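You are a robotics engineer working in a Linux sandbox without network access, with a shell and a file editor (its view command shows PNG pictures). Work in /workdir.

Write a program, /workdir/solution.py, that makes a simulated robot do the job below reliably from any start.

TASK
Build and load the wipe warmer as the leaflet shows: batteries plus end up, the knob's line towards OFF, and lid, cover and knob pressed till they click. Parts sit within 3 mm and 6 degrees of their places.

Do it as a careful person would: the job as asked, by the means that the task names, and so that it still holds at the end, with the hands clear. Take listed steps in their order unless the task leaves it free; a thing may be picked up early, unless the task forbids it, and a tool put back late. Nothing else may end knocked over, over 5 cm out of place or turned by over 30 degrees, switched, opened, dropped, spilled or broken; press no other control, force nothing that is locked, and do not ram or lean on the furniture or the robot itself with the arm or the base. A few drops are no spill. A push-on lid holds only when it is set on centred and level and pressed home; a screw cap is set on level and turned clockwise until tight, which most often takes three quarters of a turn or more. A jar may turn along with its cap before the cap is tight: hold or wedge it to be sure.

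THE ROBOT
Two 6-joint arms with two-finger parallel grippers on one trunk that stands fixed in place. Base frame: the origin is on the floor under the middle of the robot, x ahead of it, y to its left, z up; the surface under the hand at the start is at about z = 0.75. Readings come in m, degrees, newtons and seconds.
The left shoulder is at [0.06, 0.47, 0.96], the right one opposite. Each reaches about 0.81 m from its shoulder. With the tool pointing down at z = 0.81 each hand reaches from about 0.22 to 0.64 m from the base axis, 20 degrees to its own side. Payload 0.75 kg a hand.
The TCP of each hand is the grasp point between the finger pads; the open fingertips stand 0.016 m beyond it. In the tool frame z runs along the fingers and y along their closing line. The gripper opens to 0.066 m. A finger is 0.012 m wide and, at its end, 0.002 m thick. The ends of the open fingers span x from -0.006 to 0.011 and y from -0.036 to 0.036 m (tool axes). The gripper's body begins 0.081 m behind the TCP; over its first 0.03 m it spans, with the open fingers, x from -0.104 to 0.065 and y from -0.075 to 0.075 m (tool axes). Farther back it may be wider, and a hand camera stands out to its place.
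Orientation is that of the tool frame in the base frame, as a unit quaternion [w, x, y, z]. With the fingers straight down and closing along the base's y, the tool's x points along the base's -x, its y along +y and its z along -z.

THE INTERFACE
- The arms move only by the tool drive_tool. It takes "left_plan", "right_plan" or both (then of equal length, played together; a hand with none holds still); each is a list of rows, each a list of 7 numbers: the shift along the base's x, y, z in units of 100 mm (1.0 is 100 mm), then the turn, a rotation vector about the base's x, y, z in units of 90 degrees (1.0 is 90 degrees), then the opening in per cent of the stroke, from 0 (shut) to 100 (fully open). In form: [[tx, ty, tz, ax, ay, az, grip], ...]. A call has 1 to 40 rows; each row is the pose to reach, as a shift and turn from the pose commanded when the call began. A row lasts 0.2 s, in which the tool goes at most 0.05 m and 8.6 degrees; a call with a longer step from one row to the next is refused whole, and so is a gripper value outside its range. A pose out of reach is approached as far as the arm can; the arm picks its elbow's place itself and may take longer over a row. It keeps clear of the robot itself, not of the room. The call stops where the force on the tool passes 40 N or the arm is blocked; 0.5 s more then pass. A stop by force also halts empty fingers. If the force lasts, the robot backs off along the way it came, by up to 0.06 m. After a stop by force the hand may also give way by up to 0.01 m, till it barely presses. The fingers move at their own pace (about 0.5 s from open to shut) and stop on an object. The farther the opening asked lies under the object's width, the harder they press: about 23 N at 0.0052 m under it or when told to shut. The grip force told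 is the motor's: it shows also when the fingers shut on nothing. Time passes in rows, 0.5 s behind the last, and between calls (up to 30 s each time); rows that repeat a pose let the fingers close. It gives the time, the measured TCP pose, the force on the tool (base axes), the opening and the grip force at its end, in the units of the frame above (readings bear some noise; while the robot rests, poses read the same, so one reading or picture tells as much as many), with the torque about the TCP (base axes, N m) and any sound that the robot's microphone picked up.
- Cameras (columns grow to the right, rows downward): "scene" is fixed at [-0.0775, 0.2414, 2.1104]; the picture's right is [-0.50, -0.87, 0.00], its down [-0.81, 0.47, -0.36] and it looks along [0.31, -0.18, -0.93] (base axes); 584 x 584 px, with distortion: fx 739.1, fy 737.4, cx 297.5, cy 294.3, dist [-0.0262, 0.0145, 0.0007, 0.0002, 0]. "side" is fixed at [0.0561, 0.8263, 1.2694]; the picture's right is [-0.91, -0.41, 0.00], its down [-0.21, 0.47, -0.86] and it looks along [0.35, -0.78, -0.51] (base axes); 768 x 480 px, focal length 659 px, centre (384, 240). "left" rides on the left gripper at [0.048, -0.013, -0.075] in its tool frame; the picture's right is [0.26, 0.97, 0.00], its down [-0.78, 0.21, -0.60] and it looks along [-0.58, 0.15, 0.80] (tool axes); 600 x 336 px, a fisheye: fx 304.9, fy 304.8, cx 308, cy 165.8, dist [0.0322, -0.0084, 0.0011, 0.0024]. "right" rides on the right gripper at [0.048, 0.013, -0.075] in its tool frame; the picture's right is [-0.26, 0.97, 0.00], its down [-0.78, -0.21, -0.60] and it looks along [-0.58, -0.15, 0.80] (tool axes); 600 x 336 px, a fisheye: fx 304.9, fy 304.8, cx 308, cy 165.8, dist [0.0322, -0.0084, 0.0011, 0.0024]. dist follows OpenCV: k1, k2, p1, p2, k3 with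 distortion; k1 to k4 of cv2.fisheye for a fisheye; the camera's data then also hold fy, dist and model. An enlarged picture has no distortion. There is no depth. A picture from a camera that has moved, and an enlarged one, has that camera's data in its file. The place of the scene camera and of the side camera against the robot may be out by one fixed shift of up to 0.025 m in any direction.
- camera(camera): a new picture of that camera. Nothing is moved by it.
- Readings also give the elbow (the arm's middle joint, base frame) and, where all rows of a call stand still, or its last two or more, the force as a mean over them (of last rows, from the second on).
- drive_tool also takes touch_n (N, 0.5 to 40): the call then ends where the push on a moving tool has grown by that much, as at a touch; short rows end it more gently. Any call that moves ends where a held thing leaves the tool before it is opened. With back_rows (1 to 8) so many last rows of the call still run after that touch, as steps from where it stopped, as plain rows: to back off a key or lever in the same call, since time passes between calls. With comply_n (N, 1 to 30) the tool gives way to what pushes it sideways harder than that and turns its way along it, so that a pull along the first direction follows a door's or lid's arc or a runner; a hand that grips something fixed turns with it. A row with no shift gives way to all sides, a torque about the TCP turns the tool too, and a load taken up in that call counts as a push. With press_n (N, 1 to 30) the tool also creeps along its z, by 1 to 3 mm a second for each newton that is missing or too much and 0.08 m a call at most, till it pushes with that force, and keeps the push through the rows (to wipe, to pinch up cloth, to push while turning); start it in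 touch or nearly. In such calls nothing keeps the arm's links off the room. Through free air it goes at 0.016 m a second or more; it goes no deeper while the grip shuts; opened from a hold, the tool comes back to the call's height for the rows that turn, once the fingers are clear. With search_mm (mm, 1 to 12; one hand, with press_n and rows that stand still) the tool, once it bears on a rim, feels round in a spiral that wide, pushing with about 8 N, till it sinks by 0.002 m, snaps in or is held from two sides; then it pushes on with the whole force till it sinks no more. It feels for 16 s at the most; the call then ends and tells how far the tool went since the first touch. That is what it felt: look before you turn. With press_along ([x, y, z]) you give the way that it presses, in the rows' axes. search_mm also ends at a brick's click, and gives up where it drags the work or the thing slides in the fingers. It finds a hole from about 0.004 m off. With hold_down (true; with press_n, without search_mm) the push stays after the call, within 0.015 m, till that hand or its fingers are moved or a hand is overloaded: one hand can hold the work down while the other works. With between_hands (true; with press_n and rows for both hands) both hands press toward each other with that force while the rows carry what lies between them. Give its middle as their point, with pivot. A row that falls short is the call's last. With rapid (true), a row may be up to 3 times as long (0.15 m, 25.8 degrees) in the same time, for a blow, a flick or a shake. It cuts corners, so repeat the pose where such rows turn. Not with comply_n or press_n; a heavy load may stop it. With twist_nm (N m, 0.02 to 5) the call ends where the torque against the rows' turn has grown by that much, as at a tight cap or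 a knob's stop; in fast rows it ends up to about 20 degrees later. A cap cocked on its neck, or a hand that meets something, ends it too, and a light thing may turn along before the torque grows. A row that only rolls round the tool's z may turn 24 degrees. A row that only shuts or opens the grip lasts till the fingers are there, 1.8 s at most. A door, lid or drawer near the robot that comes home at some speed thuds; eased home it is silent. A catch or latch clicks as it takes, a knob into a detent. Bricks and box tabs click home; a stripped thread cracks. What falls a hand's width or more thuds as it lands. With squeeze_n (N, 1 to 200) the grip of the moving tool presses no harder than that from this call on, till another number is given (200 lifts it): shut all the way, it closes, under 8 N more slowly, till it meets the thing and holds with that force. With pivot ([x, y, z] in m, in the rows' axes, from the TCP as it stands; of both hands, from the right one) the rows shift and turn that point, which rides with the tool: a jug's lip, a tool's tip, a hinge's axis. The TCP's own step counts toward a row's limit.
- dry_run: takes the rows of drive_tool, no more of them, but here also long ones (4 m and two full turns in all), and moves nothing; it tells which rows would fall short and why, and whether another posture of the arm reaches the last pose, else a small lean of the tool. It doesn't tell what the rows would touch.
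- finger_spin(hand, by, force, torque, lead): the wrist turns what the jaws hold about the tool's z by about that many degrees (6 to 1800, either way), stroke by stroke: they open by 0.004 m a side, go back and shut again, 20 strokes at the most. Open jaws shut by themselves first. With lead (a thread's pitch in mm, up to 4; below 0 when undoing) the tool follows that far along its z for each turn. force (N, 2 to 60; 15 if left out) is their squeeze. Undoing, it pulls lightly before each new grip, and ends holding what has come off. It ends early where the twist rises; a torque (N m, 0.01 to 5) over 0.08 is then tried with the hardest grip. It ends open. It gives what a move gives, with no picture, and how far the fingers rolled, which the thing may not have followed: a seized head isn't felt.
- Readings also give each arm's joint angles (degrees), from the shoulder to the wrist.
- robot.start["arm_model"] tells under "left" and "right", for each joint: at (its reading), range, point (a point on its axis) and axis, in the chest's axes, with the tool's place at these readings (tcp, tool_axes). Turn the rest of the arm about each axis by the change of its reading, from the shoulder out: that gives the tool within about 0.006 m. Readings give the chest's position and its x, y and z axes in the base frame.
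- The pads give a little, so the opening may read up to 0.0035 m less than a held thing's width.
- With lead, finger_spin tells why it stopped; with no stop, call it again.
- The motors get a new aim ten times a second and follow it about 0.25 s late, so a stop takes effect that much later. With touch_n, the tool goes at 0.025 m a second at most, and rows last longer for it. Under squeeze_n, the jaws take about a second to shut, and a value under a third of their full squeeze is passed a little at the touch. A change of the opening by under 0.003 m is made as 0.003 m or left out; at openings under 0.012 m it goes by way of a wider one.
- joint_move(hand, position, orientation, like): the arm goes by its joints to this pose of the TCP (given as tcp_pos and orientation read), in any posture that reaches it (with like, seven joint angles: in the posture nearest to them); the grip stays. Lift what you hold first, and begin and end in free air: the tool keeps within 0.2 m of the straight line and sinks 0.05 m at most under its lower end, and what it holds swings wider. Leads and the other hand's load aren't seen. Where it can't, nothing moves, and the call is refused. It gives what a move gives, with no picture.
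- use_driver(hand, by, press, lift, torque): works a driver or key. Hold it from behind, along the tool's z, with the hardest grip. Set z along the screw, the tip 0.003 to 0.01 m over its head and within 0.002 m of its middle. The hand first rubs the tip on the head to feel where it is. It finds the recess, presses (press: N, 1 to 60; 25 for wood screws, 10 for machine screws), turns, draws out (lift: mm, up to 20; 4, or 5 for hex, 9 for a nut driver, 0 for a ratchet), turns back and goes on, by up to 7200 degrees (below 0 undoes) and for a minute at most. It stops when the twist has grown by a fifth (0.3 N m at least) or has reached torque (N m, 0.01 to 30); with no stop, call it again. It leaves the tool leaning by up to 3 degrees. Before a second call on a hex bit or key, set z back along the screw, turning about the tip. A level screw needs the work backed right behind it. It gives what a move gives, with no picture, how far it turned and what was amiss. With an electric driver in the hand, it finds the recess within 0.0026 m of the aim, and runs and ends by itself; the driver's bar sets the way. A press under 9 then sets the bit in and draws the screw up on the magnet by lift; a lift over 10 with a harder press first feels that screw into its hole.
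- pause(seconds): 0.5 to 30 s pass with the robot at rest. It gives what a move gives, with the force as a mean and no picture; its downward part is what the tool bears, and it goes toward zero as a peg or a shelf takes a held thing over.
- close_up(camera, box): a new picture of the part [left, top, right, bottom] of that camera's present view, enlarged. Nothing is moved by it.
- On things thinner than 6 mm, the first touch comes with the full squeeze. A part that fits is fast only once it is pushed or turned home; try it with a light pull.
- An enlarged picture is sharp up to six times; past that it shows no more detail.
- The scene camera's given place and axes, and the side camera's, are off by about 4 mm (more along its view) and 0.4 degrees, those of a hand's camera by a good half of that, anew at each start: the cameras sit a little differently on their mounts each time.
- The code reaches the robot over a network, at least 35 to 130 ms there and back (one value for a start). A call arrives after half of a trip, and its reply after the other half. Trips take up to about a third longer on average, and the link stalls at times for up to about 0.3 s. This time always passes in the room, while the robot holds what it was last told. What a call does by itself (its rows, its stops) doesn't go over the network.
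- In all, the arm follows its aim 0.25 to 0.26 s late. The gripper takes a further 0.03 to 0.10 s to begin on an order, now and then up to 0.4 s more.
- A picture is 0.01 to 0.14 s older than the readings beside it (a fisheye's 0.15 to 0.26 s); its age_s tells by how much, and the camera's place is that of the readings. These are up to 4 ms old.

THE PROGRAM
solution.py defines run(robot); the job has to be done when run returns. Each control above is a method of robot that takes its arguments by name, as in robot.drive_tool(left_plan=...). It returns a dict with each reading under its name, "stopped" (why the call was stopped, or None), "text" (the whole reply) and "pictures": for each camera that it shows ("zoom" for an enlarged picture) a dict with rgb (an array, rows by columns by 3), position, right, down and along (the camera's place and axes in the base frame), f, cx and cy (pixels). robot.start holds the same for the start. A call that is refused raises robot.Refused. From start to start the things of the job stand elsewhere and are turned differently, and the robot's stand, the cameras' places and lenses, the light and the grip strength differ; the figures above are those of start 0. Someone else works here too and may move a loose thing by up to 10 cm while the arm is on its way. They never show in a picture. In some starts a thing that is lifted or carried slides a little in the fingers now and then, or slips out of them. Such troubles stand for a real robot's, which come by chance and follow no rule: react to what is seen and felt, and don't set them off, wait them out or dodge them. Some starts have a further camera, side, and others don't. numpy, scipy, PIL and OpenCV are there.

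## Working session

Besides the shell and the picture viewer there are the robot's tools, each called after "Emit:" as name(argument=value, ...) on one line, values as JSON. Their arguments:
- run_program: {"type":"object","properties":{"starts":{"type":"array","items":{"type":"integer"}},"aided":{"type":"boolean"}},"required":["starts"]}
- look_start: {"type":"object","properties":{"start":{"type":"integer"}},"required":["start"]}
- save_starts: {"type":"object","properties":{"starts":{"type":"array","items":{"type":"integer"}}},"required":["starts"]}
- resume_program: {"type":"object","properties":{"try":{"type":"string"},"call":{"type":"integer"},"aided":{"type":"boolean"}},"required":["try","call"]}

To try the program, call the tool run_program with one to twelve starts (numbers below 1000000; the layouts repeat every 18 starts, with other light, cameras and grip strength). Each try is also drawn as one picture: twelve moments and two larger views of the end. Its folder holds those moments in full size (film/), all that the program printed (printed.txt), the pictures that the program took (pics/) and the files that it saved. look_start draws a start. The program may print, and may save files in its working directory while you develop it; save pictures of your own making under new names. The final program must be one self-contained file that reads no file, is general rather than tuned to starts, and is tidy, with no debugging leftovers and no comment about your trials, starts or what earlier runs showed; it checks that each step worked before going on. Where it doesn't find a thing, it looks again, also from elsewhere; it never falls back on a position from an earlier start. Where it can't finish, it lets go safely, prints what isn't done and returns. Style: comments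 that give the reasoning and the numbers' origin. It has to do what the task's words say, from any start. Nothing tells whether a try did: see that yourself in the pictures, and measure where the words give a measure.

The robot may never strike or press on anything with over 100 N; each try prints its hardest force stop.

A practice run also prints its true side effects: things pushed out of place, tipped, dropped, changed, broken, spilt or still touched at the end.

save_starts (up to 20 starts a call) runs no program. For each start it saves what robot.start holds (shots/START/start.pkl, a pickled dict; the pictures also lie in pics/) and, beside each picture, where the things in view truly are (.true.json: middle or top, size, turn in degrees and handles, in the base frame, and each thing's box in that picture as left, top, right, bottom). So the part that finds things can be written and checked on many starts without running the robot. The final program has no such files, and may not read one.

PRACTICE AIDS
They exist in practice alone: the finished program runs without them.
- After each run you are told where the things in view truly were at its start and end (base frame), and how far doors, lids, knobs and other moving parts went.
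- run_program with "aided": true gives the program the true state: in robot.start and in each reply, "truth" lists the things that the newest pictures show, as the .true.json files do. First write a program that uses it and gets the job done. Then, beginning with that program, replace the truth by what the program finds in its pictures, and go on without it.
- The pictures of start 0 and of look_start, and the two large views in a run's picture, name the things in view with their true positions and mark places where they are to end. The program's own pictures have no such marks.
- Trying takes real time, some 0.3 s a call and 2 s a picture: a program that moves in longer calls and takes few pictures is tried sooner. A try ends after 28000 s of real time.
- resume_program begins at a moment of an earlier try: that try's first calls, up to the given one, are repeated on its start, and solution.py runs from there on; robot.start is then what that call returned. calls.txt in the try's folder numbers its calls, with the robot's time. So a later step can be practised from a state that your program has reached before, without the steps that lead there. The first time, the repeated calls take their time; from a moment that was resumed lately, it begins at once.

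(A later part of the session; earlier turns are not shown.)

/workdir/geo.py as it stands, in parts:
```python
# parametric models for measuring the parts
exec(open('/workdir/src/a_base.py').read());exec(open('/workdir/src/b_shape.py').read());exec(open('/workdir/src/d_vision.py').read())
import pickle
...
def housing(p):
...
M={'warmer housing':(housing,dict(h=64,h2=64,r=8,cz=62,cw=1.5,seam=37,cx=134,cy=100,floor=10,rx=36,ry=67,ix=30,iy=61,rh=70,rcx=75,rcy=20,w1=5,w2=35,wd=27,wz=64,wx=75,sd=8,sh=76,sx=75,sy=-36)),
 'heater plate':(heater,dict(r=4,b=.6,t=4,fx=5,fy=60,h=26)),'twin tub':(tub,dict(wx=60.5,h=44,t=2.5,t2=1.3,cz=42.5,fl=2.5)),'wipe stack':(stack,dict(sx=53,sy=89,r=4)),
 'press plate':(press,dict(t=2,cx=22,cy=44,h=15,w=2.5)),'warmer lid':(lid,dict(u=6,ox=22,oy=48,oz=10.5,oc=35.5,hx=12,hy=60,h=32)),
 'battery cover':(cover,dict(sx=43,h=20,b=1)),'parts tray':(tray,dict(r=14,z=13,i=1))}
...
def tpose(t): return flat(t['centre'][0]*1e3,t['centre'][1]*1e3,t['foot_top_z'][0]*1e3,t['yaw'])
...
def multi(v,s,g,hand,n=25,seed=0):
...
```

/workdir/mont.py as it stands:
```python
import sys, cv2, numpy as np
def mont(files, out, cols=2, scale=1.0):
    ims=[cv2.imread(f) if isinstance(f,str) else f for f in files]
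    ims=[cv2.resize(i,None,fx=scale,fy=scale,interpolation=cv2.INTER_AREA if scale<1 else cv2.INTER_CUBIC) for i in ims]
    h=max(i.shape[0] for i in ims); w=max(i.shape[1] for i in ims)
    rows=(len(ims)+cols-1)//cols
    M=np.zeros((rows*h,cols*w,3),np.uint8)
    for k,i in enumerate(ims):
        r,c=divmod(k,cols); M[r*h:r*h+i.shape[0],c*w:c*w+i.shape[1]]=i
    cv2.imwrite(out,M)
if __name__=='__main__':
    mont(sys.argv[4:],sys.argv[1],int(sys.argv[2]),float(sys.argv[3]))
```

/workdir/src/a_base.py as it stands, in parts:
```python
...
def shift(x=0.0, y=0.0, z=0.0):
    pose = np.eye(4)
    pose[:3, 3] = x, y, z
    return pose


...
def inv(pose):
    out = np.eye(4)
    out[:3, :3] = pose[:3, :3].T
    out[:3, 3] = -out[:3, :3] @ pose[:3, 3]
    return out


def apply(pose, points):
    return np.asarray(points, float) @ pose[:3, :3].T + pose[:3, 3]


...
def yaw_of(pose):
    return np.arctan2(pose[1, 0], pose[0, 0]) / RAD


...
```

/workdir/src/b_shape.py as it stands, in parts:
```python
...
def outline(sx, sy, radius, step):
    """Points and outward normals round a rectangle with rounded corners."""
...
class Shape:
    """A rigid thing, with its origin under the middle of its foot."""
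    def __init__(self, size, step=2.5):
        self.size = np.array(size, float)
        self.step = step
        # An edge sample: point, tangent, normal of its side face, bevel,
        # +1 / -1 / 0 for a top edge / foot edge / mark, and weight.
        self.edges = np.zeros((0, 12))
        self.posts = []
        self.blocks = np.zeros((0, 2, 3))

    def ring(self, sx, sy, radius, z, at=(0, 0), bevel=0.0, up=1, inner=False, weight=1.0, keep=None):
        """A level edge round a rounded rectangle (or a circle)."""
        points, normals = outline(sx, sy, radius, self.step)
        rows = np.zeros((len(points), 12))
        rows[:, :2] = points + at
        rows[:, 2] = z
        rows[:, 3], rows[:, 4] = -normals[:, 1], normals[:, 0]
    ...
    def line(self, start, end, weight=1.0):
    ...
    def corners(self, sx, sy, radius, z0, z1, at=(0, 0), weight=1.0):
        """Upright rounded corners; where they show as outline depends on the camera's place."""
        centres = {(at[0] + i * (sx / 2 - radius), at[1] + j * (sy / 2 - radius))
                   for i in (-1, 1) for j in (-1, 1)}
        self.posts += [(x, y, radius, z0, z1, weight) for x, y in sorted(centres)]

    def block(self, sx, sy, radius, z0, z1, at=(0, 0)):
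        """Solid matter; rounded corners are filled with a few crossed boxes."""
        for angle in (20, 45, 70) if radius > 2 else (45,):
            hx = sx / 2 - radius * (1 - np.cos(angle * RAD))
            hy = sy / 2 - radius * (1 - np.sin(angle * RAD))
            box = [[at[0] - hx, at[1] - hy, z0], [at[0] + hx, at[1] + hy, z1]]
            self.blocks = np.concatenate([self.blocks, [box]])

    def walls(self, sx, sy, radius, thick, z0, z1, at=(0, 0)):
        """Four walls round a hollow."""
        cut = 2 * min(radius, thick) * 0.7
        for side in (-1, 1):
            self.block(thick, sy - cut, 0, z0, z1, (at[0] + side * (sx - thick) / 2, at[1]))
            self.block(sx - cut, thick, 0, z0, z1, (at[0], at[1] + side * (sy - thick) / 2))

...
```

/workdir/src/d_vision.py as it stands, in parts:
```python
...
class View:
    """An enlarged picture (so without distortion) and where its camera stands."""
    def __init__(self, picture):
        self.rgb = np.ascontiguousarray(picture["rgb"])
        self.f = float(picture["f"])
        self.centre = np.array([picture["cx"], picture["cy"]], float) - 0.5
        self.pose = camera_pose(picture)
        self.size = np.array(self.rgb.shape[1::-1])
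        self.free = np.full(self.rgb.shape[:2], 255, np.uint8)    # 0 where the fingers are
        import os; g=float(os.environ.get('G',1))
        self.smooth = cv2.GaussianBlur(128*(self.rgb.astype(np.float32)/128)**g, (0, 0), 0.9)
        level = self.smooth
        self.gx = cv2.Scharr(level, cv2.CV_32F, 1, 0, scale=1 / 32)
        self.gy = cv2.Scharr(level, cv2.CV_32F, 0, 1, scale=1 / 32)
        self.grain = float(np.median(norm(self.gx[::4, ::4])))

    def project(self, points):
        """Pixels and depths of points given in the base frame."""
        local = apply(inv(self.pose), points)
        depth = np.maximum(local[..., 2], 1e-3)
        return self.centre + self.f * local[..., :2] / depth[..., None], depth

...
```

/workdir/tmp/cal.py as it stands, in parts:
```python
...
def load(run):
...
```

```bash
cd /workdir
cut -c1-220 runs/006_start0/printed.txt | tail -22
```

```text
['t: 68.5'] [0.318, -0.2117, 0.8886] [2.9, 2.5, -1.5] 0.0247 22.9
['t: 71.1'] [0.3305, -0.0852, 0.9588] [-1.6, -4.4, 1.4] 0.0247 22.6
['t: 89.2'] [0.3734, 0.06, 0.8031] [1.9, -0.9, 1.3] 0.066 0.1
['t: 90.8'] [0.373, 0.06, 0.802] [0.4, -1.1, 4.7] 0.0091 22.8
['t: 92.6'] [0.3727, 0.0648, 0.8016] [2.3, -11.1, 3.9] 0.0104 23.1
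[([0.375, 0.011, 0.788], 3.0, 0)]
['t: 94.5'] [0.3752, 0.0795, 0.8014] [0.1, -10.0, 4.2] 0.012 22.8
[([0.37, 0.026, 0.788], -5.0, 0)]
['t: 96.2'] [0.3846, 0.0969, 0.8006] [-3.3, -8.8, 2.9] 0.0127 22.5
[([0.37, 0.045, 0.788], -14.0, 0)]
['t: 98.0'] [0.3992, 0.1182, 0.8004] [-3.0, -8.0, 2.3] 0.0127 22.9
[([0.374, 0.07, 0.788], -26.0, 0)]
['t: 99.2'] [0.4053, 0.1262, 0.8003] [0.6, -8.6, -1.5] 0.0112 22.8
[([0.376, 0.08, 0.788], -31.0, 0)]
['t: 100.4'] [0.4052, 0.1299, 0.801] [1.7, -9.1, -8.6] 0.0109 23.2
[([0.376, 0.084, 0.789], -31.0, 0)]
['t: 101.6'] [0.4043, 0.1349, 0.8017] [1.2, -6.3, -10.5] 0.0109 22.6
[([0.374, 0.089, 0.789], -31.0, 1)]
['t: 102.7'] [0.4037, 0.1399, 0.8041] [-0.4, -5.1, -14.2] 0.0107 23.3
[([0.373, 0.094, 0.791], -31.0, 2)]
['t: 103.9'] [0.4055, 0.1392, 0.804] [-0.3, -3.4, -9.0] 0.0107 23.3
['t: 105.5'] [0.4114, 0.1361, 0.8009] [-2.8, 0.5, 2.3] 0.0101 22.4
```

```bash
cd /workdir && cat > src/c_parts.py <<'E'


# ----------------------------------------------------------------------------
# The kit. Its sizes were measured in close pictures, to about 0.3 mm.
# ----------------------------------------------------------------------------

CAVITY_X = -38.0     # middle of the housing's cavity; the control block lies towards +x
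CONTROL_X = 75.0
WELL_X = 35.1        # the tub's two wells lie this far either side of its middle
RIM_Z = 64.0
SHAFT_Y = -35.8
TRAY_FLOOR = 4.0


def housing_shape():
    shape = Shape((226, 116, 76))
    cavity, bay, shaft = (CAVITY_X, 0), (CONTROL_X, 20), (CONTROL_X, SHAFT_Y)
    shape.ring(150, 116, 9, RIM_Z, cavity, keep=lambda x, y: x < 35)
    shape.ring(76, 116, 0, RIM_Z, (CONTROL_X, 0), keep=lambda x, y: x > 38)
    shape.ring(133, 99, 0, 62.8, cavity, inner=True)
    shape.ring(136.2, 102.2, 0, RIM_Z, cavity, up=0, weight=0.5)
    shape.ring(226, 116, 8, 0, up=-1, bevel=0.5, weight=0.3)
    shape.corners(150, 116, 9, 5, 63, cavity, weight=0.6)
    shape.ring(36, 66.6, 3, 70, bay, bevel=0.7, weight=0.7)
    shape.ring(29.7, 60.8, 0, 70, bay, bevel=0.7, inner=True, weight=0.7)
    shape.ring(36, 66.6, 3, RIM_Z, bay, up=-1, weight=0.5)
    for y in (5, 35):
        shape.ring(27, 27, 13.5, RIM_Z, (CONTROL_X, y), inner=True)
    shape.ring(8, 8, 4, 76, shaft, bevel=0.8)
    shape.corners(8, 8, 4, 65, 75, shaft)
    shape.walls(150, 116, 9, 8.3, 0, 62.7, cavity)
    shape.walls(150, 116, 9, 6.7, 0, RIM_Z, cavity)
    shape.block(226, 116, 9, 0, 10)
    shape.block(76, 116, 0, 0, RIM_Z, (CONTROL_X, 0))
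    shape.walls(35.8, 66.4, 3, 2.8, 60, 70, bay)
    shape.block(7.6, 7.6, 3.8, 60, 76, shaft)
    shape.paint("white", RIM_Z, [(x, y) for x in (-90, -38, 10, 45, 103) for y in (-54, 54)])
    return shape


def heater_shape():
    shape = Shape((131, 97, 26))
    shape.ring(131, 97, 4, 4, bevel=0.6)
    shape.ring(5, 60, 0, 26, bevel=1)
    shape.ring(5, 60, 0, 4, up=-1, weight=0.3)
    shape.corners(5, 60, 1, 4, 25)
    shape.block(131, 97, 4, 0, 4)
    shape.block(4.9, 59.9, 1, 0, 26)
    shape.paint("metal", 4, [(x, y) for x in (-50, -25, 25, 50) for y in (-35, 0, 35)])
    return shape


def tub_shape():
    shape = Shape((131, 97, 44))
    for well in ((-WELL_X, 0), (WELL_X, 0)):
        shape.ring(60.8, 97, 3, 44, well, keep=lambda x, y: abs(x) > 6)
        shape.ring(55, 91.3, 1, 42.8, well, inner=True)
        shape.ring(57.4, 93.7, 1, 44, well, up=0, weight=0.5)
        shape.ring(60.8, 97, 3, 0, well, bevel=0.5, up=-1, weight=0.5)
        shape.corners(60.8, 97, 3, 1, 43, well)
        shape.walls(60.8, 97, 3, 2.8, 0, 42.7, well)
        shape.block(60.8, 97, 3, 0, 3, well)
    shape.block(12, 94, 0, 30, 44)
    shape.paint("purple", 44, [(x, y) for x in (-35, 0, 35) for y in (-30, 0, 30)])
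    return shape


def stack_shape():
    shape = Shape((53, 89, 30))
    shape.ring(53, 89, 4, 30)
    shape.ring(53, 89, 4, 0, up=-1, weight=0.5)
    shape.corners(53, 89, 4, 1, 29)
    shape.block(52.9, 88.9, 4, 0, 30)
    shape.paint("white", 30, [(x, y) for x in (-17, 0, 17) for y in (-34, -12, 12, 34)])
    return shape


def plate_shape():
    shape = Shape((53, 89, 15), step=2)
    shape.ring(53, 89, 0, 3, bevel=0.3)
    shape.ring(22, 44, 5, 15, bevel=0.7)
    shape.ring(16, 38, 2.5, 15, bevel=0.7, inner=True)
    shape.ring(22, 44, 5, 3, up=-1, weight=0.3)
    shape.block(53, 89, 0, 0, 3)
    shape.walls(21.9, 43.9, 5, 2.9, 0, 15)
    shape.paint("metal", 3, [(x, y) for x in (-19, 19) for y in (-36, -12, 12, 36)])
    return shape


def lid_shape():
    shape = Shape((146, 112, 32))
    shape.ring(146, 112, 8, 10, bevel=0.7)
    shape.ring(146, 112, 8, 6, bevel=0.7, up=-1)
    for x in (-35, 35):
        shape.ring(22, 48, 10, 11.5, (x, 0), up=0)
    shape.ring(12, 60, 2, 32, bevel=2, weight=0.5)
    shape.block(146, 112, 8, 6, 10)
    shape.block(11.9, 59.9, 2, 10, 32)
    shape.paint("purple", 10, [(x, y) for x in (-60, -16, 16, 60) for y in (-44, 0, 44)])
    return shape


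def battery_shape():
    shape = Shape((26, 26, 50), step=1.5)
    shape.ring(26, 26, 13, 47.4, bevel=0.4)
    shape.ring(26, 26, 13, 33.8, up=0)        # the green band marks the plus end
    shape.ring(26, 26, 13, 0, up=-1, bevel=0.4)
    shape.ring(7, 7, 3.5, 50, bevel=0.5)
    shape.corners(26, 26, 13, 1, 47)
    shape.block(25.8, 25.8, 12.9, 0, 47.4)
    shape.paint("green", 47.4, outline(17, 17, 8.5, 6)[0])
    return shape


def cover_shape():
    shape = Shape((43, 74, 20), step=2)
    shape.ring(43, 74, 3, 20, bevel=1)
    shape.ring(43, 74, 3, 0, up=-1, bevel=0.3, weight=0.5)
    shape.corners(43, 74, 3, 1, 19)
    shape.block(42.9, 73.9, 3, 0, 20)
    shape.paint("purple", 20, [(x, y) for x in (-14, 0, 14) for y in (-28, -10, 10, 28)])
    return shape


def knob_shape():
    shape = Shape((28, 28, 18), step=1.2)
    shape.ring(26.1, 26.1, 13.05, 17.2)
    shape.ring(28.6, 28.6, 14.3, 0, up=-1, weight=0.5)
    shape.corners(27.1, 27.1, 13.55, 2, 15, weight=0.5)
    for x in (-1.5, 1.5):                     # the white line points along the knob's -y
        shape.line((x, -1.7, 17.3), (x, -13.2, 17.3), weight=2)
    shape.line((-1.2, -1.7, 17.3), (1.2, -1.7, 17.3), weight=2)
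    shape.block(25.9, 25.9, 12.95, 0, 17.2)
    shape.paint("dark", 17.2, [(-8, -3), (8, -3), (-6, 6), (6, 6), (0, 4), (0, 9)])
    return shape


def tray_shape():
    shape = Shape((270, 300, 14), step=5)
    shape.ring(270, 300, 14, 13)
    shape.walls(269.9, 299.9, 14, 6, 0, 13)
    shape.block(268, 298, 14, 0, TRAY_FLOOR - 2)
    shape.paint("tray", 13, outline(262, 292, 14, 40)[0])
    return shape


HOUSING, TRAY = housing_shape(), tray_shape()
E
python3 - <<'E'
s=open('/workdir/src/b_shape.py').read()
s=s.replace("""        self.blocks = np.zeros((0, 2, 3))

""","""        self.blocks = np.zeros((0, 2, 3))
        self.colour, self.spots = None, np.zeros((0, 3))

    def paint(self, colour, z, places):
        \"\"\"Spots on the top that show the thing's colour.\"\"\"
        self.colour, self.spots = colour, np.array([(x, y, z) for x, y in places], float)

""",1)
open('/workdir/src/b_shape.py','w').write(s)
s=open('/workdir/src/d_vision.py').read()
s=s.replace("""        import os; g=float(os.environ.get('G',1))
        self.smooth = cv2.GaussianBlur(128*(self.rgb.astype(np.float32)/128)**g, (0, 0), 0.9)
        level = self.smooth
""","""        self.smooth = cv2.GaussianBlur(self.rgb.astype(np.float32), (0, 0), 0.9)
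""").replace("Scharr(level","Scharr(self.smooth")
open('/workdir/src/d_vision.py','w').write(s)
E
export OMP_NUM_THREADS=1; cat > tmp/leaf.py <<'E'
import sys; sys.path.insert(0,'.')
from geo import *
from mont import mont
np.set_printoptions(precision=0,suppress=True,linewidth=200)
TT=pickle.load(open('truth18.pkl','rb'))
ims=[]
for s,T in TT.items():
    lf=[t for t in T if 'leaflet' in t['name']][0]; L=tpose(lf); H=[tpose(t) for t in T if 'housing' in t['name']][0]
    c=apply(inv(L)@H,[[a*113,b*58,0] for a in(-1,1) for b in (-1,1)])
    tr=[inv(L)@tpose(t) for t in T if 'tray' in t['name']]
    print(s,lf['size'],lf['yaw'],'H',(inv(L)@H)[:2,3],'%.0f'%yaw_of(inv(L)@H),'y range %.0f %.0f'%(c[:,1].min(),c[:,1].max()),[(t[:2,3],round(yaw_of(t))) for t in tr])
for run in ('004_start0','005_start2','005_start5','005_start10'):
    l=pickle.load(open(f'runs/{run}/log.pkl','rb'))[1] if run[:3]=='005' else pickle.load(open('runs/006_start0/log.pkl','rb'))[0]
    v=View(l['pic']); T=TT[int(run.split('start')[1])]; L=[tpose(t) for t in T if 'leaflet' in t['name']][0]; H=[tpose(t) for t in T if 'housing' in t['name']][0]
    f=multi(v,housing(NS(**M['warmer housing'][1])),H,False,40); v.pose=shift(*(H-f.pose)[:3,3])@v.pose
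    im=v.rgb[...,::-1].copy(); P=v.project(apply(L,[[-210,-96,0],[210,-96,0],[210,38,265],[-210,38,265]]))[0]
    cv2.polylines(im,[P.astype(np.int32)],True,(0,0,255)); ims.append(im)
mont(ims,'tmp/a.png',2,1)
E
python3 tmp/leaf.py
```

```text
0 [0.42, 0.193, 0.265] -94.0 H [   4. -280.] 100 y range -402 -159 [(array([-307., -260.]), 1), (array([ 262., -270.]), -4)]
1 [0.42, 0.193, 0.265] -88.0 H [   1. -235.] -164 y range -322 -148 [(array([ 308., -269.]), -4), (array([-303., -261.]), -2)]
2 [0.42, 0.193, 0.265] -77.0 H [  25. -268.] 115 y range -395 -141 [(array([-301., -248.]), 0), (array([ 308., -260.]), 1)]
3 [0.42, 0.193, 0.265] -83.0 H [ -10. -249.] -163 y range -337 -160 [(array([ 270., -263.]), -1), (array([-302., -248.]), 0)]
4 [0.42, 0.193, 0.265] -104.0 H [  -8. -293.] 112 y range -419 -166 [(array([ 313., -260.]), -3), (array([-327., -269.]), -2)]Traceback (most recent call last):
  File "/workdir/tmp/leaf.py", line 8, in <module>
    lf=[t for t in T if 'leaflet' in t['name']][0]; L=tpose(lf); H=[tpose(t) for t in T if 'housing' in t['name']][0]
       ~~~~~~~~~~~~~~~~~~~~~~~~~~~~~~~~~~~~~~~~^^^
IndexError: list index out of range
```

View /workdir/tmp/a.png

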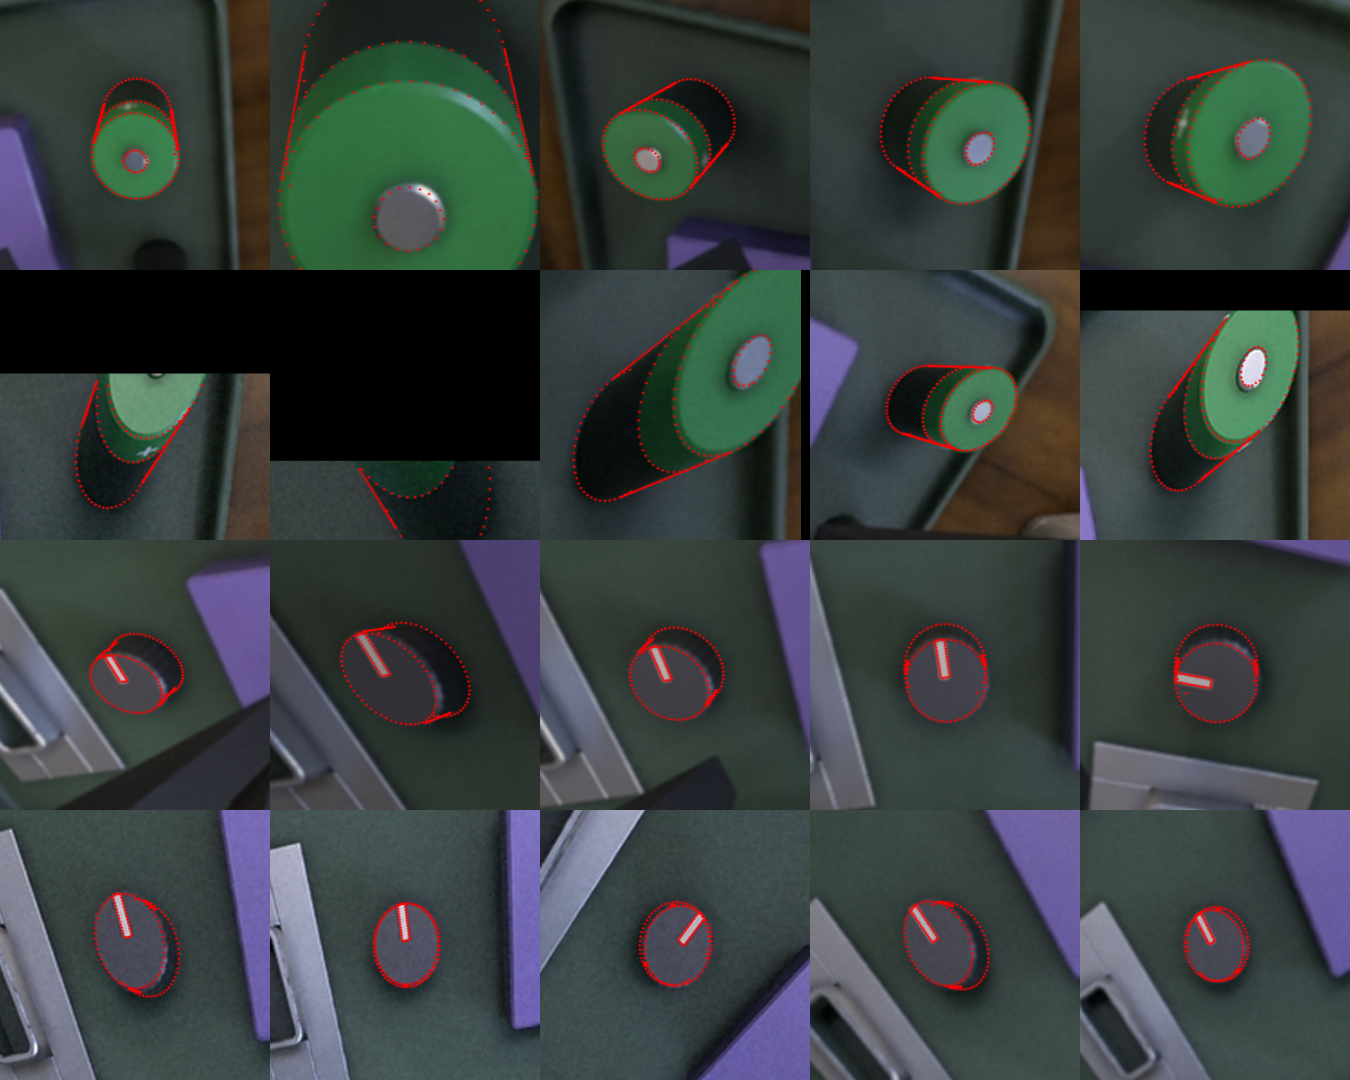

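```bash
cd /workdir && export OMP_NUM_THREADS=1; sed -i "s/^for s,T in TT.items():/for s,T in TT.items():\n    if not any('leaflet' in t['name'] for t in T): print(s,'no leaflet',len(T)); continue/; s/for run in ('004_start0','005_start2','005_start5','005_start10')/for run in ('004_start0','005_start2','005_start10')/; s/mont(ims,'tmp\/a.png',2,1)/mont(ims,'tmp\/a.png',3,1)/" tmp/leaf.py; python3 tmp/leaf.py | tail -13 | sed 's/array//g'
```

```text
5 no leaflet 14
6 no leaflet 13
7 [0.42, 0.193, 0.265] -78.0 H [ -11. -289.] 139 y range -407 -171 [(([ 337., -258.]), 1), (([-298., -253.]), 0)]
8 [0.42, 0.193, 0.265] -79.0 H [  25. -290.] 167 y range -372 -208 [(([ 320., -270.]), -1), (([-300., -249.]), 0)]
9 [0.42, 0.193, 0.265] -79.0 H [  23. -298.] 127 y range -423 -173 [(([ 336., -264.]), 0), (([-298., -271.]), 1)]
10 [0.42, 0.193, 0.265] -82.0 H [ -15. -267.] -90 y range -380 -154 [(([ 297., -256.]), 0), (([-302., -248.]), 0)]
11 no leaflet 14
12 [0.42, 0.193, 0.265] -98.0 H [ -43. -260.] 73 y range -385 -135 [(([ 348., -266.]), -3), (([-300., -250.]), 0)]
13 [0.42, 0.193, 0.265] -95.0 H [  -3. -283.] 1 y range -343 -223 [(([ 315., -275.]), -3), (([-302., -247.]), 0)]
14 no leaflet 14
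15 [0.42, 0.193, 0.265] -95.0 H [ -23. -275.] 57 y range -401 -149 [(([ 336., -271.]), -2), (([-312., -253.]), 0)]
16 [0.42, 0.193, 0.265] -90.0 H [ -18. -268.] 58 y range -395 -141 [(([ 272., -271.]), 2), (([-300., -249.]), 0)]
17 [0.42, 0.193, 0.265] -80.0 H [ -31. -278.] 2 y range -340 -216 [(([ 330., -272.]), 1), (([-301., -249.]), 0)]
```

View /workdir/tmp/a.png

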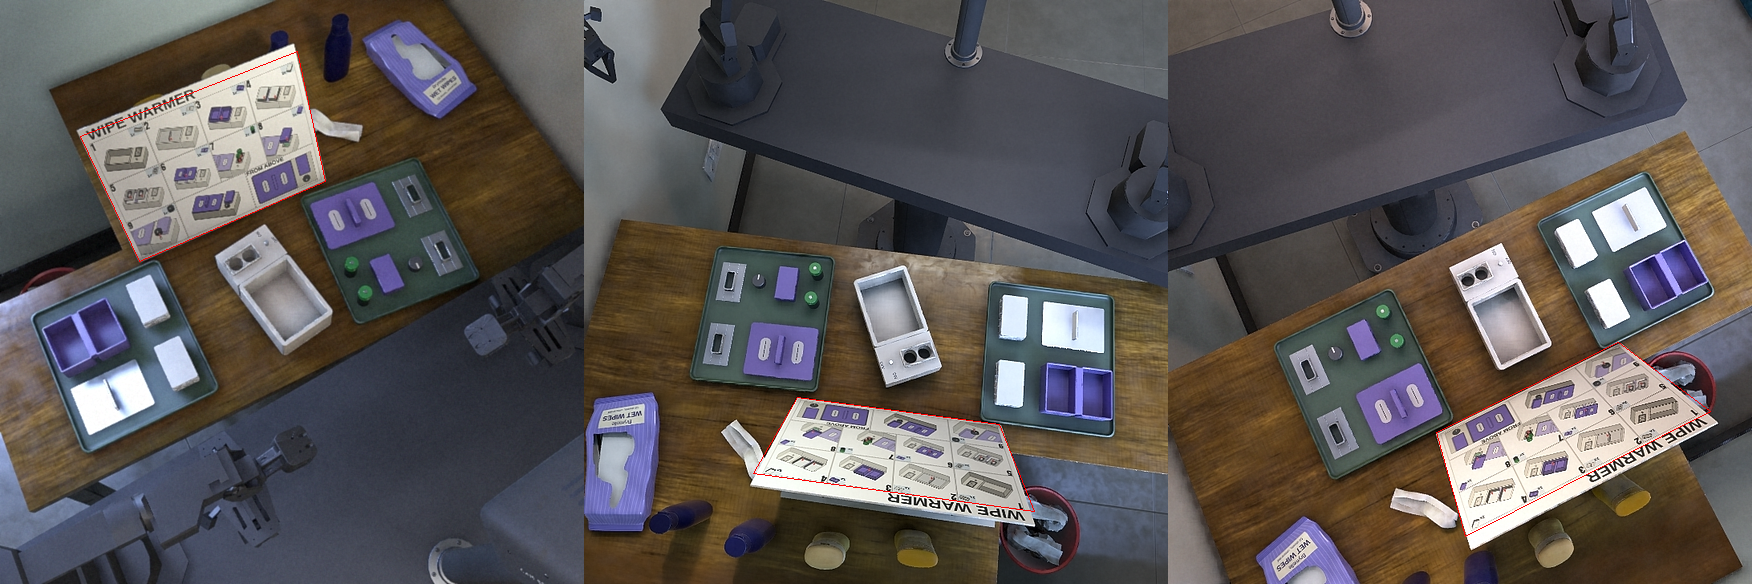

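```bash
cd /workdir && python3 mont.py tmp/b.png 6 0.45 $(for i in $(seq 0 17); do ls shots/$i/pics/*scene.png; done)
```

```text
(no output)
```

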